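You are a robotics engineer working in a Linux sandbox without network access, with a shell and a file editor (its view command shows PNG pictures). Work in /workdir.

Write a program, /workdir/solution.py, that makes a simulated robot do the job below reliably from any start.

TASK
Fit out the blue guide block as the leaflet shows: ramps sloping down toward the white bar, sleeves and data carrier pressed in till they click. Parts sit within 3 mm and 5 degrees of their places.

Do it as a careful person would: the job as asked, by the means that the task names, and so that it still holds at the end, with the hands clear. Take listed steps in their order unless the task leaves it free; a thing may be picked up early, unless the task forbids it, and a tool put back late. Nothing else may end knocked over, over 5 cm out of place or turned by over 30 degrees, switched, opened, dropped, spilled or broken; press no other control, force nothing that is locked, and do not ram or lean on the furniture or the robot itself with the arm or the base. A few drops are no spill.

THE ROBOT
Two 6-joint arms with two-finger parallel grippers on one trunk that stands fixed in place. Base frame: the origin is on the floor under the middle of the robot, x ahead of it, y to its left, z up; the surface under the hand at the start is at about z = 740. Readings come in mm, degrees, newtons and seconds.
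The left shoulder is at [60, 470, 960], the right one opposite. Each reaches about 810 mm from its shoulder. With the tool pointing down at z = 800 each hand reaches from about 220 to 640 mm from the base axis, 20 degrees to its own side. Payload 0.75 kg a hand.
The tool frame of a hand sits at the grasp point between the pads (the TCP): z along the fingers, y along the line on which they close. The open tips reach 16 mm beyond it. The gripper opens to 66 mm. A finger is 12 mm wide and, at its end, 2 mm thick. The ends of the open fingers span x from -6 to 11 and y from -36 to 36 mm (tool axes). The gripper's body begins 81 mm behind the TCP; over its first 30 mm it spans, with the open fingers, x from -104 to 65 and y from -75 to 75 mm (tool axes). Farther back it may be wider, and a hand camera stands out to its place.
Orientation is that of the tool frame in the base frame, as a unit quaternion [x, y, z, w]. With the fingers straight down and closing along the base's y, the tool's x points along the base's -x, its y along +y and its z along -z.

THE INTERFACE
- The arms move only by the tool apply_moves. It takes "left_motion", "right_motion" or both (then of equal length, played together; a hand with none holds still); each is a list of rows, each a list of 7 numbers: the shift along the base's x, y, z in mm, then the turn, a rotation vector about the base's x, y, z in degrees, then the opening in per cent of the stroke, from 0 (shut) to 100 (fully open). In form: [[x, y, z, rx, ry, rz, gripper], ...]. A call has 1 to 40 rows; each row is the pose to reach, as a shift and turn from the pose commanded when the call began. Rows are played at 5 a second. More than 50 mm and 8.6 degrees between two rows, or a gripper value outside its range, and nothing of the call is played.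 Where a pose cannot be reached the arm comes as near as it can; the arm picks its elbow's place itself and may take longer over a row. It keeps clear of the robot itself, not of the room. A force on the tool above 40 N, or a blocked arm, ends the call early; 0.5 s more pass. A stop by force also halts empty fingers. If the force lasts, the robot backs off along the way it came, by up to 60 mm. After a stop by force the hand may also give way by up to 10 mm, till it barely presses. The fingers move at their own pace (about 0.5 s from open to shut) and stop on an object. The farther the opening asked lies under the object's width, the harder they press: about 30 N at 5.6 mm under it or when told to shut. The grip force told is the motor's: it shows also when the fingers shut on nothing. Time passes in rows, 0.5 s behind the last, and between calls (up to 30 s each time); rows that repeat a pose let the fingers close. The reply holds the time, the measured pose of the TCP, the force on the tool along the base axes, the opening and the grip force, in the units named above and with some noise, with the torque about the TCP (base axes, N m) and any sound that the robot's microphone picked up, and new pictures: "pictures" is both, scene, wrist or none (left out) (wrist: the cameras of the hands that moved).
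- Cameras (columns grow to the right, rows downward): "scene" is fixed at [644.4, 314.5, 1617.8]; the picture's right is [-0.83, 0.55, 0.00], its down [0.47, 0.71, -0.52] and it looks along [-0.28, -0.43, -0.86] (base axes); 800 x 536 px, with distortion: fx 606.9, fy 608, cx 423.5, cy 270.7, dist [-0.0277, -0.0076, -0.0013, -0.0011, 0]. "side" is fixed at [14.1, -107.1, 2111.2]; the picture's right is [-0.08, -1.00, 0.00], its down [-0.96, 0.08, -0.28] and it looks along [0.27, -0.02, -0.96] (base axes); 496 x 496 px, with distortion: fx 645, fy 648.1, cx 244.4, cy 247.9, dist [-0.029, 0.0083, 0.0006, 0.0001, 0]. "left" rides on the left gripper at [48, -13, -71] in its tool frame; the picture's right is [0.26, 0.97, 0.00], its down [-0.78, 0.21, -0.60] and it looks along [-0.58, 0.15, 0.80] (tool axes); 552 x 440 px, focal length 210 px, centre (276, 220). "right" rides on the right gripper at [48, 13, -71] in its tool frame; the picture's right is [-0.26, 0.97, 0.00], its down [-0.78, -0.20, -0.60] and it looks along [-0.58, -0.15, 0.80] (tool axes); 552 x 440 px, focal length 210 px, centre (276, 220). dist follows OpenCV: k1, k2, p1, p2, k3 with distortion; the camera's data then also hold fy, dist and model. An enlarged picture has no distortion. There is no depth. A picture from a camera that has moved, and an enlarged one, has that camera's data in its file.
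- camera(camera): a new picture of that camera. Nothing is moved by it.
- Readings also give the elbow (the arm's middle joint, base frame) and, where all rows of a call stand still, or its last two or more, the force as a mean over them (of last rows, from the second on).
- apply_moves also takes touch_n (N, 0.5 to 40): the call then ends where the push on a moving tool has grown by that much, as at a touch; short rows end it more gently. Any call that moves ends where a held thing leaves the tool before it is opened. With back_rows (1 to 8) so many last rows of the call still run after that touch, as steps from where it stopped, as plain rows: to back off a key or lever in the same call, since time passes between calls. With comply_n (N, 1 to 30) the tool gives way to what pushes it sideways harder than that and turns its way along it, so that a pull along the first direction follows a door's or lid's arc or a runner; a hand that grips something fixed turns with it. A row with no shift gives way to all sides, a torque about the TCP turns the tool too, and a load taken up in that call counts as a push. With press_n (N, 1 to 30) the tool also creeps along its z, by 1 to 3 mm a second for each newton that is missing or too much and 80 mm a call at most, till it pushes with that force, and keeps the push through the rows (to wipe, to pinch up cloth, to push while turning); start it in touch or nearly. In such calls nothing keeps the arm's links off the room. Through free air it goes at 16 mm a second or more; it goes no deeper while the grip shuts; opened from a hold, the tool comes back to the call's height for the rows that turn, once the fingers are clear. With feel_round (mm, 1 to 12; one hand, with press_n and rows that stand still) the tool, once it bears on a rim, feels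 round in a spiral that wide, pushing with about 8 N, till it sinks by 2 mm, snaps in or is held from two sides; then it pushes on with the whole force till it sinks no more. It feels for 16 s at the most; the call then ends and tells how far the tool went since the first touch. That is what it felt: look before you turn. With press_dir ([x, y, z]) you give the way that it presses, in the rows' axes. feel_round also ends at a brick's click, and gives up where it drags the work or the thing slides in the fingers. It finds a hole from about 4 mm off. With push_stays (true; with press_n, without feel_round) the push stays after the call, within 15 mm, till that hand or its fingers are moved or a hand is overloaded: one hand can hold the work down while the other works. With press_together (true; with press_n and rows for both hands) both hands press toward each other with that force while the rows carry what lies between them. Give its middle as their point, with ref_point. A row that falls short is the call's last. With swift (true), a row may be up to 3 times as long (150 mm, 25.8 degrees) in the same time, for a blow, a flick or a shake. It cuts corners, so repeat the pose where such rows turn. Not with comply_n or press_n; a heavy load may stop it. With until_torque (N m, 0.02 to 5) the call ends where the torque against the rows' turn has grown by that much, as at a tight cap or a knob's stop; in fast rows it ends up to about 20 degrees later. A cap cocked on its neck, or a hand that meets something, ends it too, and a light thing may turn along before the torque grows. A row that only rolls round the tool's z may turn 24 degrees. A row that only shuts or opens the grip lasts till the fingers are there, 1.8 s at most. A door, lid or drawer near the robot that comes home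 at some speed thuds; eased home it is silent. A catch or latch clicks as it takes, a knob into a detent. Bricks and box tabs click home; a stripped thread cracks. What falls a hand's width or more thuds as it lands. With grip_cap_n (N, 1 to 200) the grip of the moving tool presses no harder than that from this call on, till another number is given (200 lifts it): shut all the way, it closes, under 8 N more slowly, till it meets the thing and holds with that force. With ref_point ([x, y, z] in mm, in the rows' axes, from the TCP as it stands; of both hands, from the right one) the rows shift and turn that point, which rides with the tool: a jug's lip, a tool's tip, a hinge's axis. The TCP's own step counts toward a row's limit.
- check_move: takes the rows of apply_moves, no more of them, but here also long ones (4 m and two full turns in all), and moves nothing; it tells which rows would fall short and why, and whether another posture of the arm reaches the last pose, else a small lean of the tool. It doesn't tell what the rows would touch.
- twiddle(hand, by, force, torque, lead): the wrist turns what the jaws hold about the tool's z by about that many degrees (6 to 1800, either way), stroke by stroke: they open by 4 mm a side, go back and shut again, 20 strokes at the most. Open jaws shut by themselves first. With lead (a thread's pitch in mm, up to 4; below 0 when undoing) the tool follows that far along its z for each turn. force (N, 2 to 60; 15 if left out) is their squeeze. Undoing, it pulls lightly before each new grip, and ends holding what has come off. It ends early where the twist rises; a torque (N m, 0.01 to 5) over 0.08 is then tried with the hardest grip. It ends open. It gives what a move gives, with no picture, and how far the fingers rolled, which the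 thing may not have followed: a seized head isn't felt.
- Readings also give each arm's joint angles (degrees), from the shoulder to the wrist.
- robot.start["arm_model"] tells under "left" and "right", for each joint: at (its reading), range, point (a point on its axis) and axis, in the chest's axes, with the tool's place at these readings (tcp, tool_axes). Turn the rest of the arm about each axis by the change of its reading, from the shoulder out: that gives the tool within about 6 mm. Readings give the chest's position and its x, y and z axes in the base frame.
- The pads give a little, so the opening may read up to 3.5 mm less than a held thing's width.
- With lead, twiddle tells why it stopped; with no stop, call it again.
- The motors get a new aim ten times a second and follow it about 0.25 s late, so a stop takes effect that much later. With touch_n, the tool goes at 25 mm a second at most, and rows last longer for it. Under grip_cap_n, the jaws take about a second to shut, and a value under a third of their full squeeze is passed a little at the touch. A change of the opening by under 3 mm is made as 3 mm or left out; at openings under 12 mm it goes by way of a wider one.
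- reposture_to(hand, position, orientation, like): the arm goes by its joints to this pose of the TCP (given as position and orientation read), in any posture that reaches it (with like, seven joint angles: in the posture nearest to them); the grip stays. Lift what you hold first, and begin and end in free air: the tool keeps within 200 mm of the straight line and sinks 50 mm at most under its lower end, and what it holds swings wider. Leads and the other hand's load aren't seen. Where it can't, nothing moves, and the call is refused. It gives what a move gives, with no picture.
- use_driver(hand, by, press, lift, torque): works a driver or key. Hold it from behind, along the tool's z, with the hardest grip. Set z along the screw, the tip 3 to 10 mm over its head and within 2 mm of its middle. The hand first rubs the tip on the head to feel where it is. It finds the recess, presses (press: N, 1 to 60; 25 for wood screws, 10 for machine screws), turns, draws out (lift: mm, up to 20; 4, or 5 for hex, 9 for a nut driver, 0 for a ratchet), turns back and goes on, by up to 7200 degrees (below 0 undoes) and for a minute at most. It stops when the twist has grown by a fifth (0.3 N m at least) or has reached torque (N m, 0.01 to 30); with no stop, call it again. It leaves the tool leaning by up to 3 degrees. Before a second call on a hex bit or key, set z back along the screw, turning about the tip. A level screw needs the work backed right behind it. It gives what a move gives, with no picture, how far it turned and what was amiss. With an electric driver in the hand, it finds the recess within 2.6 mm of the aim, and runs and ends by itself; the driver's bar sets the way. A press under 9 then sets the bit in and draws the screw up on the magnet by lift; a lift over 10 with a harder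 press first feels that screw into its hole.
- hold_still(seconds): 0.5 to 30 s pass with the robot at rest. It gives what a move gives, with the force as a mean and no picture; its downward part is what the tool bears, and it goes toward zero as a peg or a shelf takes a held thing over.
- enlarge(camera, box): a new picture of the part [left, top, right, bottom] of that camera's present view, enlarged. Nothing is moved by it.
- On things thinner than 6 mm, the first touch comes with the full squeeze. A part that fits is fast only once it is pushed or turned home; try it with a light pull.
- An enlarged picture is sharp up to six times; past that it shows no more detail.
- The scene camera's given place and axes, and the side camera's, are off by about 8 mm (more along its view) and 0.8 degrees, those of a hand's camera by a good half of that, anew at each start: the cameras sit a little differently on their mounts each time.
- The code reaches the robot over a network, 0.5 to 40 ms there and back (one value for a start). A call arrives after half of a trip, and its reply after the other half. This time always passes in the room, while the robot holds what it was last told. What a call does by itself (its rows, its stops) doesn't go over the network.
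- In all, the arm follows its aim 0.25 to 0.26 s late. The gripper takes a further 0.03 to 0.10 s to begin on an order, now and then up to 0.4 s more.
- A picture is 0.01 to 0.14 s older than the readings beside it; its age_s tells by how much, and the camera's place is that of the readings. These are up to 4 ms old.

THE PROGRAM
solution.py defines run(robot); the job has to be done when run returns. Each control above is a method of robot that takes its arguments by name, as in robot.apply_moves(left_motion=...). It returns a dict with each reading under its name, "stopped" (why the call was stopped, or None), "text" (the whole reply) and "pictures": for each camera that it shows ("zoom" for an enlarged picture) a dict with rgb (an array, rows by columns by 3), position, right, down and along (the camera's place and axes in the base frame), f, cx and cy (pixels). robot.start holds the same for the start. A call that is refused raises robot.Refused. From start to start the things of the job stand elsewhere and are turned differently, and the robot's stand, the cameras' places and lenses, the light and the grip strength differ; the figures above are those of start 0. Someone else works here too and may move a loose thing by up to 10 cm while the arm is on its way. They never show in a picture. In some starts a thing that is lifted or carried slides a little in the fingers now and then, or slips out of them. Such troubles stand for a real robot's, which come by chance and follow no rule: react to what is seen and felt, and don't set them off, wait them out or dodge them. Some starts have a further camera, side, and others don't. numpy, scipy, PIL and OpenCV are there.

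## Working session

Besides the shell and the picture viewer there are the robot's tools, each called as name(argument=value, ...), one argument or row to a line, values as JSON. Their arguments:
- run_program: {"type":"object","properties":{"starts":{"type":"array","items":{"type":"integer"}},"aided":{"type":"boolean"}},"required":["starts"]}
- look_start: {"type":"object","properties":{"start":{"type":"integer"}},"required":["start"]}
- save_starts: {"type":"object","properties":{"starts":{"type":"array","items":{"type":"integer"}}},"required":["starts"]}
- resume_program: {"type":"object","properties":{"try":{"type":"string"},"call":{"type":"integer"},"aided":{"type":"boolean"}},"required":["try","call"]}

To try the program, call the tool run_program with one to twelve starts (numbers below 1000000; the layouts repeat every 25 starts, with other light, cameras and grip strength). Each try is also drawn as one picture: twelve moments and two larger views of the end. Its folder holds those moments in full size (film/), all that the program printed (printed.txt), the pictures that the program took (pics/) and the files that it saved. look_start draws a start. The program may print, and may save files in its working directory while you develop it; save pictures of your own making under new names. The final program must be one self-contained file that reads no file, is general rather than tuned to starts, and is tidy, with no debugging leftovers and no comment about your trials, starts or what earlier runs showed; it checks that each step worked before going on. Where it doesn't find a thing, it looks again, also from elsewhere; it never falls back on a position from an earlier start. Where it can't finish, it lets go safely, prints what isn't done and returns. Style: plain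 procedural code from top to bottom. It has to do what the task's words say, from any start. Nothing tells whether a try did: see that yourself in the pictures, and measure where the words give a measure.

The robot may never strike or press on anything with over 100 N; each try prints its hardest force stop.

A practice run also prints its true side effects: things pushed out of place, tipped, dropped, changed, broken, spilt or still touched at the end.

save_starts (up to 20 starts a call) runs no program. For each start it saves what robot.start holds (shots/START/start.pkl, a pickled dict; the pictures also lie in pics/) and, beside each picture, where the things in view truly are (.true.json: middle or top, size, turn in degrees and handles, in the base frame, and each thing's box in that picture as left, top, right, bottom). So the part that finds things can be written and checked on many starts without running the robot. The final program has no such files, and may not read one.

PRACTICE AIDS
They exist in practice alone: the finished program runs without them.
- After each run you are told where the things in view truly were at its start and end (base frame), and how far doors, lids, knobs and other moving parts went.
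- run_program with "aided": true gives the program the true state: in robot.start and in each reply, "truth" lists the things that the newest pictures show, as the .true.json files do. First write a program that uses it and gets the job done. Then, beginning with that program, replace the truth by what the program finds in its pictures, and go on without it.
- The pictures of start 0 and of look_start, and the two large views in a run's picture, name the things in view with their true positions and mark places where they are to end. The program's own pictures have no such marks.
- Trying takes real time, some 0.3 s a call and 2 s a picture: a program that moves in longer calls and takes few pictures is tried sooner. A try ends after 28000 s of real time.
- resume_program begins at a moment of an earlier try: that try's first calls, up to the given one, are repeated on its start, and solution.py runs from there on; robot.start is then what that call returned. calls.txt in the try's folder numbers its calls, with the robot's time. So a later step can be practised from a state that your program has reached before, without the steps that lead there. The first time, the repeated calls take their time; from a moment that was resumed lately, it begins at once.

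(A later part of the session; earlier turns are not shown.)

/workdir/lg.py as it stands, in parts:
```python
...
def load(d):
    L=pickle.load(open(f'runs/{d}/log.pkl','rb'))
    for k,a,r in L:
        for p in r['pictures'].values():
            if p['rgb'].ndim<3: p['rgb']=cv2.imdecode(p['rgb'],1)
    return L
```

```bash
cd /workdir && cat devlib.py exp1.py dv.py lg.py mont.py t19.py; ls runs shots my
```

```text
import pickle, traceback, time
np.set_printoptions(precision=2,suppress=True,linewidth=200)
LOG=[]
class Spy:
    def __init__(s,robot): s.r=robot; s.start=robot.start; s.Refused=robot.Refused; s.truth=robot.start.get('truth'); s.rec('start',{},robot.start)
    def rec(s,name,kw,r):
        d={k:v for k,v in r.items() if k!='pictures'}
        d['pictures']={c:{k:(v if k!='rgb' else cv2.imencode('.png',v)[1]) for k,v in p.items()} for c,p in r.get('pictures',{}).items()}
        d['known']=dict(KNOWN); d['known']={k:v.copy() for k,v in KNOWN.items()} if d['pictures'] else None
        if 'truth' in r and r['truth']: s.truth=r['truth']
        LOG.append((name,kw,d))
    def __getattr__(s,name):
        def call(**kw):
            r=getattr(s.r,name)(**kw); s.rec(name,kw,r)
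            if 'text' in r:
                extra=[l for l in r['text'].split('\n') if not l.startswith(('left_','right_','clock','chest','left joints','right joints'))] if name not in('enlarge','camera') else []
                if r.get('stopped') or extra: print('   #',len(LOG)-1,name,r.get('stopped'),extra)
            return r
        return call
def show(view,fits,k=1,gamma=.7):
    im=cv2.resize((255*(view['rgb']/255.)**gamma).astype(np.uint8),None,fx=k,fy=k,interpolation=cv2.INTER_CUBIC)
    for f in fits:
        if not f or 'dbg' not in f: continue
        for u,c in zip((f['dbg'][0]+.5)*k-.5,f['dbg'][4]): cv2.circle(im,(int(u[0]*8),int(u[1]*8)),7,(int(255*(1-c)),int(255*c),0),-1,cv2.LINE_AA,3)
    return im
def snap(name,view,fits): cv2.imwrite(f'dbg_{len(LOG)-1:03d}_{name}.png',show(view,fits)[...,::-1])
def run(robot):
    try: main(Spy(robot))
    except Exception as e: traceback.print_exc()
    pickle.dump(LOG,open('log.pkl','wb'))
NAMES={'data carrier':'carrier','ramp shoe':'ramp','flat shoe':'flat','bolt sleeve':'sleeve'}
def up(T,dz): return shift(0,0,dz)@T
def radial(h,X,tilt,roll,back=0): return pose(facing(heading(np.array(X)-shoulder(h)),tilt,roll),X)@shift(0,0,-back)
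def goto(robot,h,T): return follow(robot,h,[joints_for(h,T)])
def calib(robot,h):
    X=block_pose()[:3,3]+[-20,60*SIDE[h],0]
    for back,tilt,roll in((190,25,0),(150,15,70),(110,35,-60),(110,15,-140),(130,40,20),(100,15,0)):
        T=radial(h,X,tilt,roll*SIDE[h],back)
        if joint_margin(joints_for(h,T))<0: print('skip'); continue
        goto(robot,h,T); v=look(robot,h); f=see_block(v); print('cal',h,f and (f['count'],f['share'].round(2)))
def park(robot,h): goto(robot,h,radial(h,[290,450*SIDE[h],1030],0,0))
def err(h,T): return tool_now(h)[:3,3]-T[:3,3]
def pick(robot,h,kind,P,az,tilt,tipz,width):
    M=SHAPES[kind]; G=pose(facing(az,tilt,0),P[:3,3]+[0,0,tipz])@shift(-3.1,0,-16)
    goto(robot,h,up(G,130)); set_grip(robot,h,width+16); slide(robot,h,up(G,45))
    v=look(robot,h); z=look_closer(robot,v,P[:3,3]+[0,0,15],2.5); f=fit_widely(z,M,P,[2,2,.5,.3,.3,2],finger_covers(z)); snap('pre',z,[f])
    print('part',gap(P,f['pose']),f['share'].round(2)); G=shift(*(f['pose'][:3,3]-P[:3,3])*[1,1,0])@G; P=f['pose']
    for dz in(10,0): slide(robot,h,up(G,dz),stride=15); print(' err',err(h,up(G,dz)))
    r=set_grip(robot,h,0); print('grip',r[h+'_gripper_width'],r[h+'_grasp_force'],err(h,G),ARM[h]['force']); H=inverse(tool_now(h))@P
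    H=inhand(robot,h,kind,H,'closed')[0]
    slide(robot,h,up(G,130)); return inhand(robot,h,kind,H,'lifted')[0]
def inhand(robot,h,kind,H,tag):
    v=look(robot,h); P=tool_now(h)@H; z=look_closer(robot,v,carry(P,[0,0,15]),2.5)
    f=fit_widely(z,SHAPES[kind],P,[1,1,1,2,2,2],finger_covers(z)); snap(tag,z,[f]); print(tag,gap(P,f['pose']),f['share'].round(2),ARM[h]['opening'])
    return inverse(tool_now(h))@f['pose'],v,z
def insert(robot,h,kind,H,S,depth,offset=(0,0),rnd=True):
    def want(B,dz):
        P=B@S
        if rnd: P=P@pose(turn('z',heading((inverse(P)@tool_now(h)@H)[:3,0])))
        return up(shift(*offset,0)@P,dz)@inverse(H)
    rnd0=rnd; rnd=False; goto(robot,h,want(block_pose(),60)); rnd=rnd0
    for dz in(25,8,3):
        slide(robot,h,want(block_pose(),dz),stride=15)
        H,v,z=inhand(robot,h,kind,H,'hover'); f=see_block(v,[(tool_now(h)@H,SHAPES[kind]['hulls'])]); snap('block',v,[f])
        print('  rel',gap(f['pose']@S,tool_now(h)@H),f['count'],f['share'].round(2))
    for dz in np.arange(0,-depth-1,-3):
        r=slide(robot,h,want(f['pose'],dz),stride=10); print('  down',dz,gap(f['pose']@S,tool_now(h)@H),ARM[h]['force'],ARM[h]['opening'])
    H,v,z=inhand(robot,h,kind,H,'down'); print('  rel',gap(f['pose']@S,tool_now(h)@H)); return H
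def tr(robot,kind,near):
    robot.camera(camera='scene'); ts=[t for t in robot.truth if NAMES.get(t['name'])==kind]
    if ts: t=min(ts,key=lambda t:np.linalg.norm(np.array(t['centre'][:2])-near[:2])); print('TRUE',t['centre'],t['foot_top_z'],t['tilt'],t['yaw'])
def press(robot,h,X,top,az,tilt,opening):
    T=pose(facing(az,tilt,0),X+[0,0,top])@shift(-3.1,0,-16); slide(robot,h,up(T,20)); set_grip(robot,h,opening); slide(robot,h,up(T,5))
    for n in(5,10,15,20,25,30):
        r=play(robot,h,[ARM[h]['aim']]*6,press_n=n,press_dir=[0,0,-1]); print('  press',n,err(h,T),ARM[h]['force'],r['clock'])
    slide(robot,h,up(T,60)); v=look(robot,h); snap('after',look_closer(robot,v,X,2.5),[])
def main(robot):
    take_over(robot); TH=robot.start['truth']; b=[t for t in TH if t['name']=='guide block'][0]; reset_block(*b['centre'][:2],b['yaw'])
    def part(kind,near):
        t=min([t for t in TH if NAMES.get(t['name'])==kind],key=lambda t:np.linalg.norm(np.array(t['centre'][:2])-near))
        return shift(*(block_pose()[:2,3]-b['centre'][:2]),0)@pose(turn('z',t['yaw']),[*t['centre'][:2],t['foot_top_z'][0]])
    for h in SIDE: park(robot,h)
    for h in SIDE: calib(robot,h); park(robot,h)
    h='right'
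    for kind,near,tipz,w,xy,depth,top in(('carrier',[303,-322],14.5,36,(0,0),15,8),('sleeve',[366,-336],19.5,24,(160,-68),21,8)):
        P=part(kind,near); az=heading(P[:3,3]-shoulder(h)); H=pick(robot,h,kind,P,az,0,tipz,w)
        X=carry(block_pose(),[*xy,0]); az2=heading(X-shoulder(h)); S=inverse(block_pose())@pose(turn('z',az2-az)@P[:3,:3],X)
        H=insert(robot,h,kind,H,S,depth); tr(robot,kind,X); set_grip(robot,h,w+12); slide(robot,h,up(tool_now(h),40)); tr(robot,kind,X)
        press(robot,h,X,top,az2,0,14); slide(robot,h,up(tool_now(h),60)); park(robot,h); tr(robot,kind,X)
import pickle, json, glob, time
import kin
from lg import load
from mont import mont
for f in sorted(glob.glob('/workdir/src/[a-y]_*.py')): exec(compile(open(f).read(),f,'exec'))
np.set_printoptions(precision=2,suppress=True,linewidth=200)
def show(view,fits,k=1,gamma=.7,crop=None):
    im=cv2.resize((255*(view['rgb']/255.)**gamma).astype(np.uint8),None,fx=k,fy=k,interpolation=cv2.INTER_CUBIC); allu=[]
    for f in fits:
        if not f or 'dbg' not in f: continue
        for u,c in zip((f['dbg'][0]+.5)*k-.5,f['dbg'][4]):
            cv2.circle(im,(int(u[0]*8),int(u[1]*8)),7,(int(255*(1-c)),int(255*c),0),-1,cv2.LINE_AA,3); allu.append(u)
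    if crop and allu:
        c=np.mean(allu,0); im=cv2.getRectSubPix(im,(crop,crop),(float(c[0]),float(c[1])))
    return im
def truthB(r):
    th=[t for t in r['truth'] if t['name']=='guide block'][0]; return pose(turn('z',th['yaw']),[*th['centre'][:2],825])
def setarm(r):
    for h in SIDE: ARM[h].update(joints=read_joints(h,r),opening=r[h+'_gripper_width'])
def views(run,which=None):
    """call index -> (view, reply of last move); sets KNOWN as it was"""
    L=load(run); out={}; cam=None
    for i,(k,kw,r) in enumerate(L):
        if 'left_position' in r: last=r
        if r['pictures'] and r.get('known') and (which is None or i in which):
            KNOWN.update(r['known']); setarm(last)
            for c,p in r['pictures'].items(): out[i]=as_view(kw['camera'] if c=='zoom' else c,p); out[i]['known']=r['known']
    return L,out
def magnify(v,X,half,k,gamma=.7):
    c=np.round(pixels(v,X)[0]).astype(int)-half; im=cv2.warpAffine(v['rgb'],np.array([[k,0,(-c[0]+.5)*k-.5],[0,k,(-c[1]+.5)*k-.5]],float),(2*half*k,2*half*k),flags=cv2.INTER_CUBIC)
    im=(255*(im/255.)**gamma).astype(np.uint8)
    def dots(P,col=(255,0,0)):
        for u in (pixels(v,P)[0]-c+.5)*k-.5: cv2.circle(im,(int(u[0]*8),int(u[1]*8)),9,col,-1,cv2.LINE_AA,3)
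    return im,dots
import pickle, cv2, numpy as np
def load(d):
    L=pickle.load(open(f'runs/{d}/log.pkl','rb'))
    for k,a,r in L:
        for p in r['pictures'].values():
            if p['rgb'].ndim<3: p['rgb']=cv2.imdecode(p['rgb'],1)
    return L
import sys, numpy as np
from PIL import Image, ImageDraw
def mont(files, out, cols=2, scale=1.0, gamma=1.0, labels=None):
    ims=[Image.open(f).convert('RGB') if isinstance(f,str) else Image.fromarray(f) for f in files]
    ims=[i.resize((int(i.width*scale),int(i.height*scale)),Image.LANCZOS) for i in ims]
    w=max(i.width for i in ims); h=max(i.height for i in ims)
    rows=(len(ims)+cols-1)//cols
    M=Image.new('RGB',(w*cols,h*rows))
    for k,i in enumerate(ims):
        if gamma!=1: i=Image.fromarray((255*(np.asarray(i)/255.)**gamma).astype(np.uint8))
        d=ImageDraw.Draw(i); d.text((3,3),labels[k] if labels else (files[k][-28:] if isinstance(files[k],str) else str(k)),fill=(255,255,0))
        M.paste(i,((k%cols)*w,(k//cols)*h))
    M.save(out)
if __name__=='__main__':
    mont(sys.argv[5:],sys.argv[1],int(sys.argv[2]),float(sys.argv[3]),float(sys.argv[4]))
from dv import *
L=load('006_start5'); B=truthB(L[0][2]); forget_all(); reset_block(B[0,3],B[1,3],heading(B[:,0])); KNOWN['doubt'][:3,:3]*=.01; ims=[]
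SHAPES['ramp']=shape([prism(8.5, (-23.5, 0), (23.5, 0), (23.5, 37), (22.5, 38), (2, 38), (-23.5, 28))], DARKER)
exec(open('my/try.py').read())
for i,(k,a,r) in enumerate(L):
    if k=='move' and a['h']=='left' and a['tag']=='hole':
        setarm(r); f=see_block(as_view('left',r['pictures']['left'])); print(f and f['count'])
    if k=='zoom' and L[i-1][1]['tag'] in('ramp shoe','flat shoe'):
        name=L[i-1][1]['tag']; t=max([t for t in L[0][2]['truth'] if t['name']==name],key=lambda t:t['centre'][1]); M=SHAPES[name[:4]]
        setarm(L[i-1][2]); v=as_view('left',r['pictures']['zoom']); P=pose(turn('z',t['yaw']),[*t['centre'][:2],740])
        f=fit_widely(v,M,P,[4,4,2,.5,.5,2],finger_covers(v)); f=fit(v,M,f['pose'],[4,4,2,.5,.5,2],finger_covers(v),3); print(name,gap(P,f['pose']),f['share'].round(2))
        im,dots=magnify(v,carry(f['pose'],[0,0,22]),200,1); dots(carry(f['pose'],f['dbg'][2])); ims.append(im)
mont(ims,'my/a.png',4,1.15)
my:
a.png
b.png
c.png
cal.pkl
ekf.pkl
holes.pkl
try.py

runs:
002_start0
003_start0
004_start0
004_start10
004_start3
005_start0
005_start10
005_start3
006_start5
007_start2
008_start2
009_start2
010_start2

shots:
0
1
10
11
12
2
3
4
5
6
7
8
9
```

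View /workdir/start0/pics/000_scene.png

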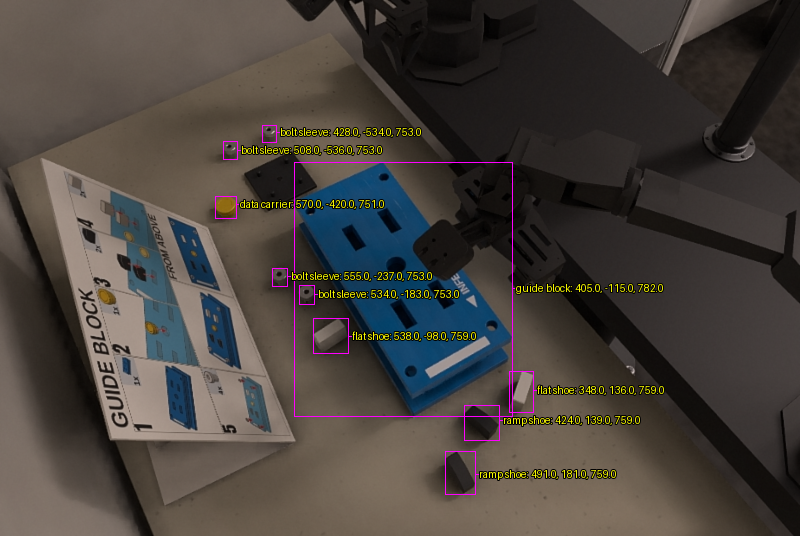

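```bash
cd /workdir && python3 - <<'E'
import json,glob
t=json.load(open(sorted(glob.glob('shots/0/*.true.json')+glob.glob('shots/0/pics/*.true.json'))[0]))
print(glob.glob('shots/0/*'),glob.glob('shots/0/pics/*'))
print(json.dumps(t)[:3000])
E
ls runs/009_start2 | head -30; cat runs/009_start2/printed.txt | head -120
```

```text
['shots/0/start.pkl', 'shots/0/pics'] ['shots/0/pics/000_scene.png', 'shots/0/pics/000_left.json', 'shots/0/pics/000_left.png', 'shots/0/pics/000_side.true.json', 'shots/0/pics/000_scene.json', 'shots/0/pics/000_scene.true.json', 'shots/0/pics/000_right.true.json', 'shots/0/pics/000_right.png', 'shots/0/pics/000_left.true.json', 'shots/0/pics/000_side.json', 'shots/0/pics/000_right.json', 'shots/0/pics/000_side.png']
{"time_s": 0.0, "things": [{"name": "guide block", "centre": [405.0, -115.0, 782.0], "size": [390.0, 170.0, 85.0], "yaw": -93.0, "tilt": 0, "foot_top_z": [740.0, 825.0], "box": [0, 0, 322, 243]}, {"name": "ramp shoe", "centre": [424.0, 139.0, 759.0], "size": [47.0, 17.0, 38.0], "yaw": 102.0, "tilt": 0, "foot_top_z": [740.0, 778.0], "box": [311, 182, 347, 205]}, {"name": "ramp shoe", "centre": [491.0, 181.0, 759.0], "size": [47.0, 17.0, 38.0], "yaw": -93.0, "tilt": 0, "foot_top_z": [740.0, 778.0], "box": [319, 218, 342, 241]}, {"name": "flat shoe", "centre": [538.0, -98.0, 759.0], "size": [47.0, 17.0, 38.0], "yaw": 3.0, "tilt": 0, "foot_top_z": [740.0, 778.0]}, {"name": "flat shoe", "centre": [348.0, 136.0, 759.0], "size": [47.0, 17.0, 38.0], "yaw": 35.0, "tilt": 0, "foot_top_z": [740.0, 778.0], "box": [338, 123, 362, 167]}, {"name": "bolt sleeve", "centre": [555.0, -237.0, 753.0], "size": [24.0, 24.0, 27.0], "yaw": 68.0, "tilt": 0, "foot_top_z": [740.0, 767.0]}, {"name": "bolt sleeve", "centre": [534.0, -183.0, 753.0], "size": [24.0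, 24.0, 27.0], "yaw": 58.0, "tilt": 0, "foot_top_z": [740.0, 767.0]}, {"name": "bolt sleeve", "centre": [508.0, -536.0, 753.0], "size": [24.0, 24.0, 27.0], "yaw": 171.0, "tilt": 0, "foot_top_z": [740.0, 767.0]}, {"name": "bolt sleeve", "centre": [428.0, -534.0, 753.0], "size": [24.0, 24.0, 27.0], "yaw": 131.0, "tilt": 0, "foot_top_z": [740.0, 767.0]}, {"name": "data carrier", "centre": [570.0, -420.0, 751.0], "size": [36.0, 36.0, 22.0], "yaw": 78.0, "tilt": 0, "foot_top_z": [740.0, 762.0]}]}
calls.txt
dbg_032_pre.png
dbg_037_closed.png
dbg_040_lifted.png
dbg_044_block.png
dbg_044_hover.png
dbg_047_block.png
dbg_047_hover.png
dbg_050_block.png
dbg_050_hover.png
dbg_058_down.png
dbg_074_after.png
dbg_082_pre.png
dbg_087_closed.png
dbg_090_lifted.png
dbg_094_block.png
dbg_094_hover.png
dbg_097_block.png
dbg_097_hover.png
dbg_100_block.png
dbg_100_hover.png
dbg_110_down.png
dbg_126_after.png
film
film.png
log.pkl
pics
printed.txt
solution.py
cal left (519, np.float64(0.83))
cal left (412, np.float64(0.95))
cal left (490, np.float64(0.87))
cal left (334, np.float64(0.92))
cal left (500, np.float64(0.89))
cal left (410, np.float64(0.9))
cal right (475, np.float64(0.79))
cal right (547, np.float64(0.95))
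cal right (420, np.float64(0.88))
cal right (272, np.float64(0.93))
skip
cal right (412, np.float64(0.83))
part [-1.85  0.32 -0.27  0.1  -0.04  0.26] 0.85
 err [1.39 1.3  0.55]
 err [1.15 1.73 0.04]
grip 34.6 32.6 [ 0.59  1.98 -0.27] [0.8 0.4 6.1]
closed [-2.05  0.52  0.36 -0.68 -0.49 -0.19] 0.6 34.6
lifted [ 0.1   0.02  0.16 -0.14 -1.44 -0.29] 0.68 34.6
hover [-0.17 -0.16  0.25 -0.18 -0.3  -0.07] 0.72 34.6
  rel [-2.19 -0.64 20.77 -0.48  0.17 -0.64] 262 0.92
hover [-0.07 -0.03 -0.29 -0.19  0.03  0.05] 0.65 34.6
  rel [ 0.43 -1.44  6.19 -0.6   0.11 -0.74] 213 0.92
hover [ 0.52  0.34 -0.81  0.89  0.07 -0.19] 0.7 34.6
  rel [-0.55 -0.86 -2.81  0.71  0.47 -0.94] 191 0.93
  down 0 [ 0.25 -0.7   0.67  0.24 -0.03 -1.43] [-18.6 -15.5  -2.2] 34.6
  down -3 [ 0.57 -0.2   0.67  0.32 -0.08 -1.75] [-12.2 -10.8   0.5] 34.6
  down -6 [-0.51 -0.44 -5.97  0.32  0.09 -2.03] [3.8 3.  5.9] 34.6
  down -9 [-0.7  -0.42 -7.98 -0.26  0.14 -2.36] [-22.  -18.8  -1.9] 34.6
  down -12 [-0.79 -0.6  -9.51 -0.22  0.17 -2.43] [-5.  -3.2  5.5] 34.6
  down -15 [ -0.54  -0.37 -10.06  -0.15   0.1   -2.46] [-0.3  1.  11.9] 34.6
down [ 0.32  0.4  -0.43  1.24  0.22 -0.  ] 0.83 34.6
  rel [ -0.2    0.01 -10.49   1.1    0.29  -2.47]
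TRUE [479.0, -102.0, 825.0] [813.0, 837.0] 2 -9.0
TRUE [478.0, -102.0, 825.0] [814.0, 836.0] 0 -9.0
  press 5 [-0.04 -0.08  3.51] [12.5  9.3 12. ] 84.0
  press 10 [ 0.26 -0.05  3.29] [ 8.1  5.9 15.5] 85.7
  press 15 [0.7  0.47 3.33] [ 3.6  1.1 17.4] 87.5
   # 69 apply_moves None ['heard: snap']
  press 20 [3.12 2.58 2.44] [ 5.4  3.4 23.3] 89.2
  press 25 [3.38 2.77 2.18] [ 2.2  0.3 28.4] 91.0
  press 30 [4.9  4.22 2.21] [-1.2 -2.6 34.5] 92.7
TRUE [481.0, -99.0, 824.0] [813.0, 835.0] 0 -8.0
part [ 1.22 -1.07  0.21 -0.06 -0.09  0.26] 0.76
 err [3.24 2.74 0.33]
 err [4.35 2.52 0.89]
grip 22.4 33.2 [4.13 2.27 0.66] [1.  1.  5.3]
closed [ 0.09 -0.55 -0.45  0.38  0.54 -0.34] 0.82 22.4
lifted [ 0.06 -0.    0.17  0.01 -0.19  0.24] 0.82 22.4
hover [ 0.08 -0.04 -0.24 -0.27  0.14 -0.18] 0.92 22.4
  rel [ 1.96 -0.47 28.67 -0.43  0.07  3.55] 129 0.53
hover [ 0.19 -0.02 -2.76  0.09  0.09  0.26] 0.89 22.4
  rel [ 2.09  0.16  6.97 -0.03  0.01  5.06] 113 0.56
hover [ 0.07  0.1  -1.12  0.02 -0.06  0.28] 0.91 22.4
  rel [-3.26  1.35  4.47  0.15  0.44  7.17] 124 0.56
  down 0 [ 0.14 -0.12 -0.33  0.05  0.18  8.92] [-1.7 -1.4  3.1] 22.4
  down -3 [-2.2  -0.12 -1.13  0.24 -0.01  9.22] [-14.2  -8.4   0.6] 22.4
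  down -6 [-2.31 -0.47 -3.74  0.17  0.39 11.22] [4.9 2.7 4.6] 22.4
  down -9 [-2.17 -0.05 -5.76  0.11  0.44 12.8 ] [ 6.5  3.8 12.6] 22.4
  down -12 [-2.22  0.01 -5.99  0.08  0.5  13.66] [ 3.5  2.9 16.1] 22.4
  down -15 [-2.45  0.03 -6.33  0.1   0.61 13.95] [ 0.1 -0.2 18.2] 22.4
  down -18 [-2.93  0.19 -7.43  0.13  0.89 14.07] [-0.5  1.1 18.6] 22.4
  down -21 [-3.72 -0.11 -9.05  0.16  0.98 15.13] [-3.8 -0.8 20.1] 22.1
down [ 1.88 -0.36  1.98 -0.65 -1.1  -0.02] 0.84 22.1
  rel [-1.78  0.04 -7.1  -0.34 -0.19 15.12]
TRUE [416.0, -260.0, 831.0] [816.0, 846.0] 6 -123.0
TRUE [416.0, -260.0, 831.0] [816.0, 846.0] 6 -123.0
  press 5 [1.14 1.26 6.39] [ 2.3  1.4 10.3] 131.7
  press 10 [1.33 1.35 6.28] [ 4.2  0.5 16.7] 133.4
  press 15 [1.44 1.4  6.11] [ 3.8  0.1 20.5] 135.2
   # 121 apply_moves None ['heard: snap']
  press 20 [0.84 1.33 5.08] [-1.1 -2.  22.5] 136.9
  press 25 [1.05 1.39 4.85] [-3.5 -2.6 29.4] 138.7
  press 30 [1.25 1.41 4.76] [-5.5 -3.9 35.7] 140.5
TRUE [415.0, -260.0, 821.0] [807.0, 834.0] 0 -126.0
```

```bash
cd /workdir && tail -60 runs/010_start2/solution.py | cut -c1-220; cat runs/010_start2/printed.txt | cut -c1-200 | head -90
```

```text
def rotvec(R): return Rot.from_matrix(R).as_rotvec(degrees=True)
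def read_q(h,r):
    s=SIGN[h]; q=np.array(r[h+'_joint angles'])[[0,1,3,4,5,6]]*[s,1,1,s,1,s]
    T,pt,ax=chain(h,q); Jm=jac(h,q); Je=np.zeros((3,6)); Je[:,:2]=np.cross(ax[:2],pt[2]-pt[:2]).T*np.pi/180
    A=np.vstack([Jm[:3]/.06,Jm[3:]/.05,Je/.06,np.eye(6)/.035])
    b=np.r_[(r[h+'_position']-T[:3,3])/.06,rotvec(Rot.from_quat(r[h+'_orientation']).as_matrix()@T[:3,:3].T)/.05,(r[h+'_elbow']-pt[2])/.06,np.zeros(6)]
    return q+np.linalg.lstsq(A,b,rcond=None)[0]
def tool_R(az,tilt,roll=0): return rz(az)@ry(180-tilt)@rz(roll)
def radial(h,p,tilt,roll=0,daz=0):
    d=np.array(p)-shoulder(h); return pose(tool_R(np.degrees(np.arctan2(d[1],d[0]))+daz,tilt,roll),p)
LOG=[]; QC={}; G={}
def rec(kind,args,r):
    d={k:v for k,v in r.items() if k not in('pictures',)}
    d['pictures']={c:{k:(v if k!='rgb' else cv2.imencode('.png',v)[1]) for k,v in p.items()} for c,p in r.get('pictures',{}).items()}
    LOG.append((kind,args,d)); return r
def dump(): pickle.dump(LOG,open('log.pkl','wb'))
def init(robot):
    rec('start',None,robot.start)
    for h in SIGN: QC[h]=read_q(h,robot.start); G[h]=100
def play(robot,h,qs,g=None,tag='',**kw):
    if g is not None: G[h]=g
    T0=fk(h,QC[h]); rows=[]
    for q in qs:
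        T=fk(h,q); rows.append([float(x) for x in [*(T[:3,3]-T0[:3,3]),*rotvec(T[:3,:3]@T0[:3,:3].T),G[h]]])
    r=robot.apply_moves(**{h+'_motion':rows},**kw); QC[h]=np.array(qs[-1],float)
    rec('move',dict(h=h,qs=np.array(qs),g=G[h],kw=kw,tag=tag),r)
    if r['stopped']: print('STOP',len(LOG)-1,r['stopped'])
    return r
def goq(robot,h,q,hold=1,**kw):
    q0=QC[h]; n=int(max(1,np.ceil(np.abs((q-q0)/[3,3,4,5,5,6]).max()*1.4)))
    if n>38:
        play(robot,h,[q0+(q-q0)*(i+1)/n for i in range(n//2)]); return goq(robot,h,q,hold,**kw)
    return play(robot,h,[q0+(q-q0)*(i+1)/n for i in range(n)]+[q]*hold,**kw)
def go(robot,h,p,tilt=0,roll=0,daz=0,**kw): return goq(robot,h,ik(h,radial(h,p,tilt,roll,daz)),**kw)
def zoom(robot,c,box): return rec('zoom',dict(c=c,box=box),robot.enlarge(camera=c,box=[float(b) for b in box]))
def cam(robot,c): return rec('cam',dict(c=c),robot.camera(camera=c))
def zoom_at(robot,pic,c,X,k):
    v=np.array([pic['right'],pic['down'],pic['along']])@(np.array(X)-pic['position']); u=v[:2]/v[2]*pic['f']+[pic['cx'],pic['cy']]
    H,W=pic['rgb'].shape[:2]; hw=np.array([W,H])/2/k; u=np.clip(u,hw,[W,H]-hw)
    return zoom(robot,c,[*(u-hw),*(u+hw)])
def sync(robot,h,q):
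    T=fk(h,q); r=robot.reposture_to(hand=h,position=T[:3,3].tolist(),orientation=Rot.from_matrix(T[:3,:3]).as_quat().tolist())
    QC[h]=np.array(q,float); rec('sync',dict(h=h,q=q),r); print('sync',h,read_q(h,r)-q,r['stopped'],r['clock']); return r
def run(robot):
    import traceback
    try: main(robot)
    except Exception as e: traceback.print_exc()
    dump()
def main(robot):
    init(robot); h='right'
    sync(robot,'left',ik('left',radial('left',[300,400,1020],0)))
    T=radial(h,[420,-200,920],15,20); q0=ik(h,T); sync(robot,h,q0)
    for j,step in((5,.2),(4,.15),(3,.15),(0,.08),(2,.15),(1,.25)):
        out=[]
        for k in list(range(1,13))+list(range(11,-1,-1)):
            q=q0.copy(); q[j]+=k*step; r=play(robot,h,[q],tag=f'ramp{j}'); out.append(read_q(h,r)-q0)
        o=np.array(out).T
        print('joint',j,step)
        for i in range(6):
            if i==j or np.ptp(o[i])>.15: print(' ',i,' '.join(f'{x:.2f}' for x in o[i]))
sync left [-0.29  1.41 -0.35  0.08  0.34 -0.42] None 2.0
sync right [ 0.18  0.06 -0.07  0.15  0.19  0.35] None 3.7
joint 5 0.2
  0 0.15 0.15 0.15 0.15 0.07 0.06 0.05 0.01 0.01 0.01 0.01 0.01 0.00 -0.00 0.04 0.04 0.04 0.03 0.05 0.02 0.02 0.01 0.01 0.03
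  1 0.09 0.13 0.14 0.15 0.15 0.14 0.15 0.25 0.26 0.26 0.27 0.28 0.27 0.28 0.35 0.36 0.35 0.35 0.35 0.36 0.36 0.36 0.37 0.37
  2 0.01 0.11 0.13 0.15 0.15 0.22 0.24 0.18 0.21 0.22 0.23 0.23 0.23 0.26 0.19 0.20 0.24 0.25 0.25 0.24 0.25 0.25 0.26 0.26
  3 0.14 0.13 0.13 0.13 0.09 0.10 0.11 0.17 0.18 0.16 0.18 0.18 0.18 0.18 0.20 0.02 0.01 0.00 -0.20 0.06 0.06 -0.12 -0.15 -0.20
  4 0.00 0.05 0.05 0.03 0.01 -0.08 -0.07 -0.03 -0.02 -0.03 -0.05 -0.06 -0.05 -0.05 0.03 0.02 0.01 0.01 -0.02 0.07 0.06 0.06 0.06 0.13
  5 0.28 0.28 0.50 0.50 0.52 0.72 0.93 1.08 1.28 1.56 1.87 1.87 1.88 1.88 1.93 1.61 1.61 1.64 1.54 0.89 0.89 0.71 0.71 0.73
joint 4 0.15
  0 0.01 0.01 0.01 0.00 -0.13 -0.13 -0.00 -0.04 -0.03 -0.06 -0.08 -0.09 -0.06 -0.04 0.04 0.04 0.03 0.04 0.02 0.02 0.01 -0.02 -0.03 -0.03
  2 0.23 0.22 0.23 0.24 0.21 0.25 0.34 0.27 0.28 0.28 0.30 0.30 0.33 0.33 0.28 0.29 0.29 0.28 0.34 0.35 0.36 0.34 0.37 0.39
  3 0.08 0.07 0.09 0.08 0.39 0.39 -0.17 0.11 0.09 0.21 0.26 0.21 -0.00 -0.01 -0.08 0.12 0.11 -0.14 0.24 0.24 0.23 0.11 0.09 0.09
  4 0.48 0.47 0.48 0.48 0.58 0.53 1.02 1.11 1.09 1.22 1.23 1.99 2.05 2.04 1.39 1.40 1.38 1.35 0.77 0.76 0.77 0.26 0.16 0.14
  5 0.33 0.22 0.22 0.22 -0.57 -0.57 -0.19 -0.18 -0.21 -0.27 -0.28 -0.23 -0.16 -0.09 0.01 0.02 0.02 0.10 0.03 0.03 0.03 -0.00 -0.00 -0.00
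joint 3 0.15
  3 0.09 0.30 0.31 0.51 0.68 0.79 0.81 0.95 0.95 1.75 1.82 1.82 1.81 1.59 1.58 1.58 1.34 1.09 1.04 0.80 0.81 0.58 0.40 0.34
  5 -0.00 -0.01 -0.00 -0.00 -0.03 -0.02 -0.02 0.01 0.01 -0.30 -0.31 -0.31 -0.31 -0.31 -0.32 -0.32 -0.28 -0.32 -0.30 -0.30 -0.30 -0.30 -0.31 -0.29
joint 0 0.08
  0 -0.06 0.00 0.00 0.20 0.33 0.34 0.45 0.52 0.61 0.63 0.69 0.73 0.73 0.73 0.73 0.72 0.71 0.67 0.58 0.52 0.39 0.30 0.07 0.00
  3 0.33 0.21 0.21 0.07 0.10 0.11 0.05 -0.05 -0.02 -0.08 0.25 0.27 0.27 0.04 0.04 0.03 0.03 0.02 0.09 0.07 0.16 0.21 0.28 0.34
  4 0.19 0.29 0.29 0.27 0.26 0.25 0.25 0.24 0.25 0.25 0.21 0.22 0.20 0.22 0.20 0.21 0.20 0.22 0.27 0.29 0.25 0.26 0.37 0.37
  5 -0.29 -0.15 -0.15 0.04 -0.00 -0.00 -0.03 0.01 0.10 0.19 -0.20 -0.22 -0.22 -0.12 -0.12 -0.12 -0.12 -0.09 -0.10 -0.08 -0.09 -0.10 -0.28 -0.38
joint 2 0.15
  2 0.17 0.32 0.44 0.66 0.66 0.83 1.10 1.44 1.49 1.48 1.87 2.00 2.02 2.03 2.01 1.90 1.54 1.39 1.37 1.33 1.10 1.03 1.02 0.90
  3 0.34 0.32 0.32 -0.06 -0.08 -0.08 -0.05 0.11 0.11 -0.16 0.00 0.05 0.05 0.04 0.04 0.02 0.03 0.04 0.05 0.05 0.04 0.07 0.06 0.05
  4 0.37 0.20 0.03 -0.11 0.13 0.18 0.11 -0.14 -0.17 0.12 -0.05 -0.22 -0.22 -0.07 -0.04 0.25 0.48 0.08 0.07 0.19 0.37 0.14 0.12 0.06
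  5 -0.38 -0.38 -0.38 -0.31 0.03 0.11 0.10 0.11 0.11 0.19 0.20 0.13 0.13 0.10 0.10 0.10 0.10 0.12 0.12 0.12 0.12 0.12 0.12 0.13
joint 1 0.25
  0 0.01 0.02 0.00 0.01 -0.02 -0.02 -0.02 -0.01 -0.03 -0.03 -0.02 0.00 -0.01 -0.01 -0.01 -0.01 0.03 0.04 0.04 0.03 0.02 0.00 0.14 0.10
  1 0.77 0.77 0.84 1.11 1.12 1.54 1.61 2.19 2.39 2.61 2.90 3.17 3.24 3.25 3.25 3.25 3.24 3.23 3.21 3.20 3.17 2.95 2.72 2.49
  2 0.82 0.82 0.75 0.57 0.63 0.56 0.67 0.58 0.48 0.49 0.53 0.44 0.55 0.51 0.50 0.44 0.43 0.43 0.41 0.40 0.34 0.44 0.33 0.36
  3 0.07 0.05 0.15 0.08 0.10 0.13 0.15 0.14 0.16 0.13 0.20 -0.05 0.06 -0.03 -0.04 -0.03 -0.02 -0.03 -0.05 -0.04 0.07 0.08 -0.33 -0.16
  4 0.06 -0.21 0.08 0.12 -0.20 -0.01 -0.10 0.29 0.28 -0.03 -0.14 -0.09 0.12 0.12 0.11 -0.17 -0.16 -0.05 0.24 0.16 0.13 0.03 0.29 0.38
  5 0.12 0.09 0.14 0.12 0.15 0.10 0.10 0.11 0.10 0.11 0.10 0.11 0.13 0.11 0.11 0.10 0.22 0.19 0.19 0.19 0.21 0.19 0.45 0.44
```

```bash
cd /workdir && tail -32 runs/008_start2/solution.py | cut -c1-260; cat runs/008_start2/printed.txt | cut -c1-200 | head -70; tail -25 runs/007_start2/solution.py | cut -c1-260;  cat runs/007_start2/printed.txt | cut -c1-200 | head -70
```

```text
def zoom(robot,c,box): return rec('zoom',dict(c=c,box=box),robot.enlarge(camera=c,box=[float(b) for b in box]))
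def cam(robot,c): return rec('cam',dict(c=c),robot.camera(camera=c))
def zoom_at(robot,pic,c,X,k):
    v=np.array([pic['right'],pic['down'],pic['along']])@(np.array(X)-pic['position']); u=v[:2]/v[2]*pic['f']+[pic['cx'],pic['cy']]
    H,W=pic['rgb'].shape[:2]; hw=np.array([W,H])/2/k; u=np.clip(u,hw,[W,H]-hw)
    return zoom(robot,c,[*(u-hw),*(u+hw)])
def sync(robot,h,q):
    T=fk(h,q); r=robot.reposture_to(hand=h,position=T[:3,3].tolist(),orientation=Rot.from_matrix(T[:3,:3]).as_quat().tolist())
    QC[h]=np.array(q,float); rec('sync',dict(h=h,q=q),r); print('sync',h,read_q(h,r)-q,r['stopped'],r['clock']); return r
def run(robot):
    import traceback
    try: main(robot)
    except Exception as e: traceback.print_exc()
    dump()
def main(robot):
    init(robot); h='right'
    sync(robot,'left',ik('left',radial('left',[300,400,1020],0)))
    T=radial(h,[420,-200,920],15,20); sync(robot,h,ik(h,T))
    def mv(rows,tag,**kw):
        r=robot.apply_moves(right_motion=[[float(x) for x in w] for w in rows],**kw); rec('raw',dict(rows=rows,tag=tag),r)
        q=read_q(h,r); F=fk(h,q); print(tag,q-ik(h,T),F[:3,3]-T[:3,3],rotvec(F[:3,:3]@T[:3,:3].T),round(r['clock'],1)); return r
    def quiet(rows): robot.apply_moves(right_motion=[[float(x) for x in w] for w in rows])
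    Z=lambda z,g=100:[0,0,z,0,0,0,g]
    for i in range(6): quiet([Z(20),Z(40)]); mv([Z(-20),Z(-40),Z(-40)],'same')
    for i in range(3): mv([Z(0)]*2,'still')
    for i in range(6): mv([Z(.001*(-1)**i)],'tiny')
    for i in range(4): mv([Z(.1*(-1)**i)],'0.1')
    for i in range(4): mv([Z(.3*(-1)**i)],'0.3')
    for i in range(4): mv([Z(1*(-1)**i)],'1')
    for i in range(4): quiet([Z(20),Z(40)]); mv([Z(-40+d) for d in(20,8,3,1,.5,.25,.1,.05,.02,0)],'slow')
    for i in range(4): mv([Z(0,100-10*((i+1)%2))]*2,'grip')
    for i in range(4): quiet([Z(20),Z(40)]); mv([Z(-20),Z(-40),Z(-40)],'touch',touch_n=30)
sync left [-0.29  1.41 -0.35  0.08  0.34 -0.42] None 2.0
sync right [ 0.18  0.06 -0.07  0.15  0.19  0.35] None 3.7
same [ 0.16 -0.18  0.43  0.13 -0.06  0.28] [-2.62  0.06 -0.93] [ 0.05  0.26 -0.17] 5.8
same [ 0.15  0.04  0.22  0.1  -0.17  0.28] [-1.42  0.72 -1.38] [ 0.07  0.17 -0.17] 7.9
same [ 0.12  0.11 -0.04  0.11  0.04  0.27] [-0.74  1.   -0.65] [ 0.07  0.19 -0.19] 10.0
same [ 0.13  0.05  0.17  0.02 -0.07  0.29] [-1.21  0.4  -1.28] [-0.01  0.18 -0.17] 12.1
same [ 0.14  0.13 -0.15  0.03  0.1   0.33] [-0.38  1.19 -0.25] [ 0.04  0.13 -0.19] 14.2
same [ 0.07  0.26 -0.3   0.08  0.18  0.23] [ 0.27  1.12 -0.49] [ 0.03  0.19 -0.19] 16.3
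still [ 0.06  0.26 -0.26  0.08  0.16  0.23] [ 0.15  1.01 -0.75] [ 0.01  0.21 -0.19] 17.2
still [ 0.04  0.25 -0.2   0.06  0.18  0.22] [-0.01  0.62 -1.  ] [-0.04  0.25 -0.2 ] 18.2
still [ 0.03  0.27 -0.18  0.08  0.2   0.22] [-0.16  0.5  -1.28] [-0.07  0.31 -0.21] 19.1
tiny [ 0.08  0.33 -0.22 -0.01  0.25  0.25] [-0.26  0.58 -1.58] [-0.17  0.32 -0.16] 19.9
tiny [ 0.07  0.33 -0.18 -0.01  0.21  0.25] [-0.29  0.46 -1.78] [-0.18  0.32 -0.17] 20.6
tiny [ 0.07  0.33 -0.13 -0.01  0.16  0.25] [-0.36  0.39 -1.99] [-0.17  0.32 -0.17] 21.4
tiny [ 0.06  0.33 -0.1  -0.02  0.14  0.25] [-0.38  0.29 -2.16] [-0.18  0.32 -0.17] 22.1
tiny [ 0.06  0.36 -0.07 -0.02  0.08  0.25] [-0.35  0.24 -2.47] [-0.19  0.32 -0.17] 22.9
tiny [ 0.05  0.36 -0.05 -0.03  0.06  0.25] [-0.37  0.14 -2.63] [-0.2   0.32 -0.18] 23.6
0.1 [ 0.06  0.36 -0.02 -0.03  0.04  0.25] [-0.47  0.13 -2.75] [-0.2   0.33 -0.17] 24.4
0.1 [ 0.05  0.37  0.   -0.03  0.03  0.25] [-0.48  0.03 -2.94] [-0.21  0.34 -0.18] 25.1
0.1 [ 0.02  0.35 -0.   -0.05  0.09  0.25] [-0.43 -0.29 -2.81] [-0.25  0.36 -0.19] 25.9
0.1 [ 0.03  0.36  0.01 -0.06  0.1   0.25] [-0.57 -0.33 -2.99] [-0.27  0.38 -0.19] 26.6
0.3 [ 0.02  0.37  0.02 -0.05  0.05  0.25] [-0.47 -0.32 -3.05] [-0.25  0.36 -0.19] 27.4
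0.3 [ 0.02  0.37  0.04 -0.06  0.07  0.25] [-0.6  -0.45 -3.24] [-0.29  0.39 -0.19] 28.1
0.3 [ 0.05  0.39  0.16 -0.03  0.03  0.25] [-1.22 -0.5  -3.97] [-0.31  0.49 -0.18] 28.9
0.3 [ 0.05  0.39  0.22 -0.03 -0.08  0.25] [-1.15 -0.51 -4.18] [-0.29  0.44 -0.19] 29.6
1 [ 0.04  0.39  0.24 -0.03 -0.08  0.25] [-1.25 -0.61 -4.36] [-0.3   0.46 -0.19] 30.4
1 [ 0.04  0.39  0.26 -0.03 -0.08  0.25] [-1.34 -0.7  -4.46] [-0.32  0.48 -0.19] 31.1
1 [ 0.04  0.39  0.31 -0.03 -0.11  0.25] [-1.45 -0.81 -4.67] [-0.33  0.49 -0.19] 31.9
1 [ 0.04  0.39  0.32 -0.04 -0.1   0.25] [-1.54 -0.9  -4.77] [-0.34  0.51 -0.19] 32.6
slow [ 0.02  0.08  0.1  -0.01  0.08  0.2 ] [-0.8  -0.41 -1.28] [-0.12  0.24 -0.17] 36.1
slow [ 0.04  0.03  0.22 -0.02 -0.12  0.21] [-0.83 -0.27 -1.37] [-0.05  0.12 -0.15] 39.6
slow [ 0.02  0.07  0.34 -0.01 -0.22  0.23] [-1.05 -0.62 -2.24] [-0.07  0.18 -0.2 ] 43.1
slow [-0.04 -0.06  0.13  0.07  0.13  0.2 ] [-0.81 -0.78 -0.41] [-0.03  0.23 -0.26] 46.6
grip [ 0.03  0.16  0.15 -0.03  0.23  0.25] [-1.49 -0.89 -2.3 ] [-0.3   0.45 -0.19] 47.8
grip [0.03 0.16 0.13 0.09 0.31 0.26] [-1.8  -0.8  -2.29] [-0.25  0.58 -0.27] 49.3
grip [ 0.03  0.15  0.2  -0.03  0.04  0.24] [-1.17 -0.68 -2.34] [-0.2   0.33 -0.19] 50.5
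grip [0.04 0.15 0.2  0.05 0.12 0.31] [-1.6  -0.6  -2.41] [-0.18  0.45 -0.27] 52.1
touch [-0.02  0.27 -0.38  0.04  0.51 -0.03] [ 0.18  0.11 -0.41] [-0.22  0.34 -0.  ] 55.4
touch [ 0.1   0.39 -0.32 -0.02  0.36  0.02] [-0.22  0.74 -1.59] [-0.27  0.34  0.09] 58.7
touch [ 0.06  0.34 -0.18 -0.06  0.33  0.01] [-0.47  0.09 -1.94] [-0.33  0.36  0.08] 62.0
touch [ 0.06  0.04 -0.09  0.    0.48  0.  ] [-1.19 -0.28 -0.19] [-0.25  0.34  0.06] 65.3
        lag={1:np.array([-.2,-.5,.2,-.2,-.2,-.2]),-1:np.array([.2,1.0,.9,.2,.2,.2])}
        for t in range(8):
            X=np.array([rng.uniform(330,520),-s*rng.uniform(20,250),900]); T=radial(h,X,rng.choice([10,20,30]),rng.uniform(-90,90)); qt=ik(h,T)
            if qt is None: continue
            U=T.copy(); U[2,3]+=60; qu=ik(h,U)
            if qu is None: continue
            r=goq(robot,h,qu,hold=0); q=read_q(h,r); out=[]
            for it in range(7):
                if it==4: T[:3,3]+=rng.normal(0,1.5,3); qt=ik(h,T); out.append('|')
                d=qt-q; act=abs(d)>np.array([.025,.025,.025,.06,.06,.15]); L=np.where(d>0,lag[1],lag[-1]); c=np.where(act,qt-L,QC[h])
                r=goq(robot,h,c,hold=1,tag='fine'); q2=read_q(h,r)
                for sg in(1,-1):
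                    m=act&(np.sign(d)==sg); lag[sg][m]=(q2-c)[m]
                q=q2; out.append((fk(h,q)[:3,3]-T[:3,3]).round(1).tolist())
            print(h,*out); print('    ',lag[1],lag[-1])
        for t in range(5):
            X=np.array([rng.uniform(330,520),-s*rng.uniform(20,250),900]); T=radial(h,X,rng.choice([10,20,30]),rng.uniform(-90,90)); qt=ik(h,T)
            if qt is None: continue
            U=T.copy(); U[2,3]+=25; qu=ik(h,U)
            if qu is None: continue
            dq=qu-qt; dq=np.where(dq>0,1,-1)*np.maximum(abs(dq),[1,0,0,1,1,1]); c=qt-np.where(dq<0,lag[1],lag[-1]); out=[]
            for it in range(5):
                goq(robot,h,c+dq,hold=0); r=play(robot,h,[c+dq*k for k in(.66,.33,.1,0,0)],tag='again'); q=read_q(h,r); c=c+qt-q; out.append((fk(h,q)[:3,3]-T[:3,3]).round(1).tolist())
            print('again',h,*out)
        go(robot,h,[300,-400*s,1020])
sync left [-0.18  1.37 -0.33  0.08  0.43 -0.59] None 2.0
sync right [ 0.36  1.62 -0.35 -0.01  0.35  0.51] None 3.5
left [-0.2, -2.6, -5.0] [-1.5, 0.2, -6.6] [-0.2, 1.7, -2.7] [0.0, 0.5, -0.8] | [0.3, -0.7, 1.4] [0.7, -0.3, -0.7] [-0.5, 1.1, -0.7]
     [-0.13  0.47  0.08 -0.39 -0.2   0.01] [ 0.14  2.12  0.91 -0.06 -0.01  0.63]
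left [-0.1, -0.5, 2.8] [-0.7, -1.0, -0.0] [0.2, 0.3, -1.3] [0.7, -0.1, 1.3] | [1.2, -1.3, 1.2] [0.3, 0.5, -0.6] [-0.5, -1.0, 1.1]
     [-0.12  0.33 -0.18  0.05  0.22 -0.16] [-0.09  2.22  0.37  0.05  0.38  0.13]
left [0.8, -1.2, -1.9] [-1.5, 1.9, -7.6] [0.3, 2.7, -3.8] [1.8, -0.0, 0.6] | [0.2, 0.0, 1.0] [0.2, 0.0, -0.9] [0.3, -0.1, 1.1]
     [-0.1   0.71  0.18  0.14 -0.02 -0.16] [0.1  2.78 0.64 0.12 0.07 0.11]
left [0.1, -1.7, 3.0] [-0.8, -0.9, 0.5] [0.3, -0.3, 0.8] [0.4, -0.3, 0.9] | [-0.3, 0.4, -0.2] [0.6, -0.2, -0.3] [-1.2, 1.0, -0.2]
     [-0.17  0.42 -0.32 -0.07  0.19 -0.11] [ 0.01  2.78  0.84  0.12  0.36 -0.02]
left [-0.1, 0.4, 1.0] [0.2, 0.6, -1.0] [1.0, -0.6, 1.1] [-0.0, -0.4, 2.4] | [-1.2, -0.7, 0.7] [-0.4, 0.4, -1.4] [1.2, 0.2, 0.9]
     [-0.19  0.39  0.01 -0.13  0.3  -0.22] [0.14 2.41 0.58 0.07 0.   0.13]
left [-1.0, 0.6, 1.8] [-0.1, 0.2, -0.5] [-0.1, 0.2, -1.1] [0.8, -0.7, 1.4] | [0.8, -0.2, -0.2] [1.0, 1.3, -3.9] [-0.5, 1.4, -3.0]
     [-0.03  0.52  0.22 -0.   -0.02 -0.08] [ 0.22  2.67  0.72  0.13 -0.06  0.2 ]
left [-1.1, -2.3, 4.6] [-0.3, -0.8, -0.2] [0.6, -0.1, 7.2] [-0.3, 1.1, 1.0] | [-0.0, 1.1, -1.7] [1.3, -1.4, 0.7] [1.1, -0.8, 1.8]
     [-0.03 -0.02 -0.1   0.1  -0.05  0.12] [ 0.06  1.61  0.68 -0.32  0.56 -0.05]
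left [0.4, 0.3, -1.2] [-0.1, -0.2, -1.6] [-0.4, -0.1, -1.6] [0.1, -0.0, -0.8] | [-1.4, 0.9, 1.0] [0.9, 0.2, 0.8] [0.3, 0.4, -0.2]
     [-0.19  0.19  0.05  0.51 -0.   -0.73] [-0.03  1.75  0.75  0.53  0.18 -0.27]
again left [-0.1, -1.0, 1.8] [0.7, 0.2, 0.3] [0.4, -0.7, 0.1] [-0.8, 0.6, -0.8] [-0.1, -0.2, 0.3]
again left [-0.4, -1.3, -0.0] [1.1, -0.3, 0.7] [-0.2, 0.7, -1.7] [-0.2, 0.2, -1.5] [-1.0, 0.7, -2.8]
again left [-0.4, -1.1, -2.7] [0.5, 0.8, 1.5] [-0.3, -0.9, 1.2] [0.3, 0.9, -0.3] [0.2, -0.7, 0.7]
again left [-1.3, -1.1, -0.5] [1.1, 0.1, -0.1] [-0.2, 0.4, -3.2] [0.4, 0.5, 2.9] [-0.4, -1.1, 1.3]
again left [-0.1, -0.0, 1.7] [-1.1, 0.0, -0.0] [1.5, -0.6, -0.2] [-0.2, 0.8, -0.3] [0.4, -1.6, 0.6]
right [-0.1, 1.1, -2.3] [-1.4, -0.4, -3.5] [0.0, -0.4, -2.2] [0.9, 0.6, -1.0] | [0.7, -0.2, -0.7] [-0.8, -0.6, -0.1] [-0.2, -0.7, -1.0]
     [-0.15 -0.03  0.23  0.9   0.   -0.35] [-0.06  2.    0.68  0.1   0.1  -0.94]
right [1.2, 1.2, 1.2] [-0.5, -1.0, -1.1] [1.3, -1.6, 0.4] [-0.4, 0.6, 0.1] | [0.0, -0.0, -0.0] [0.1, 0.9, -0.1] [-0.2, -0.5, -0.3]
     [-0.21  0.12 -0.05  0.08  0.12 -0.99] [-0.07  2.03  0.74  0.79  0.17 -0.73]
right [0.5, -1.0, 1.3] [-0.5, 0.0, -1.1] [0.3, 1.2, 1.8] [-0.5, -0.5, -0.2] | [-1.3, -0.8, -1.7] [-0.6, -0.8, -0.1] [0.9, 0.4, 0.7]
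     [-0.23 -0.05  0.29 -0.36  0.34 -0.24] [0.09 1.78 0.85 0.17 0.09 0.27]
right [0.5, 1.2, 1.8] [0.1, 0.6, -0.1] [-0.0, -0.8, -1.5] [1.2, 0.4, 0.2] | [-1.3, -0.4, -1.1] [0.7, -0.4, 0.4] [1.6, 0.9, 0.8]
     [-0.19  0.03 -0.06  0.9   0.03 -0.42] [-0.14  1.96  0.67 -0.48  0.29 -1.03]
right [1.6, -2.4, 0.3] [-1.3, -0.6, -1.9] [-0.5, 0.8, -0.0] [0.6, 0.9, 0.7] | [0.1, 0.5, 1.2] [-1.3, 0.6, 0.2] [-0.6, -0.1, -0.8]
     [-0.12 -0.03  0.19 -0.03  0.05 -0.33] [ 0.07  1.94  0.84  0.03  0.04 -0.52]
right [1.1, 1.6, -1.2] [-0.3, 0.5, -4.1] [-1.1, -1.2, -5.5] [3.6, 2.2, 4.3] | [-0.6, -0.3, -0.5] [-1.0, -0.6, -1.6] [0.0, -0.5, 3.3]
     [-0.06  0.51 -0.39 -0.12  0.08 -0.33] [ 0.11  2.43  0.68 -0.09  0.49  0.06]
right [-1.4, -0.1, 2.3] [-0.1, 0.8, -0.5] [0.7, -0.2, 2.0] [-0.1, -1.1, -0.7] | [1.3, -0.2, 0.6] [-0.2, -0.0, -0.5] [-0.6, 0.2, -0.4]
     [-0.03  0.18 -0.06 -0.04  0.28 -0.21] [ 0.05  2.29  0.56  0.24  0.3  -0.1 ]
right [0.1, -0.3, 2.5] [0.3, 0.6, -0.3] [0.9, -0.8, -1.4] [0.3, 0.3, -0.5] | [1.0, -0.2, -0.3] [-0.1, 0.4, 0.1] [0.0, 0.7, -0.2]
     [-0.14 -0.01 -0.31 -0.2  -0.19 -0.47] [ 0.17  2.42  0.51  0.29  0.46 -0.1 ]
again right [-1.3, -0.4, -4.0] [0.4, -0.4, -0.9] [-0.4, -0.3, -2.5] [-0.3, 0.5, -1.6] [-1.0, -0.9, -3.6]
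again right [-0.0, 0.0, -3.8] [-0.8, -1.1, -4.8] [0.1, -0.0, -1.6] [-0.5, -1.5, -5.1] [0.0, 0.1, 0.1]
again right [-0.9, -2.2, -11.1] [1.0, 1.0, 1.9] [-0.4, -0.1, 1.1] [0.1, 0.3, 2.8] [0.6, -0.2, 2.5]
again right [-0.3, 0.4, -3.5] [-1.4, -1.7, -6.3] [-0.2, 1.9, -0.2] [-0.3, -1.5, -4.2] [-0.2, 0.3, 0.1]
again right [-0.8, 0.2, -1.5] [0.1, -0.8, 1.1] [0.8, -0.1, -1.5] [-1.0, -0.7, 0.3] [-0.3, 0.4, -0.7]
```

```bash
cd /workdir && python3 mont.py my/a.png 3 0.8 0.8 $(for i in 1 2 3 4 5 6; do echo shots/$i/pics/000_scene.png; done) && python3 mont.py my/b.png 3 0.8 0.8 $(for i in 7 8 9 10 11 12; do echo shots/$i/pics/000_scene.png; done)
```

```text
(no output)
```

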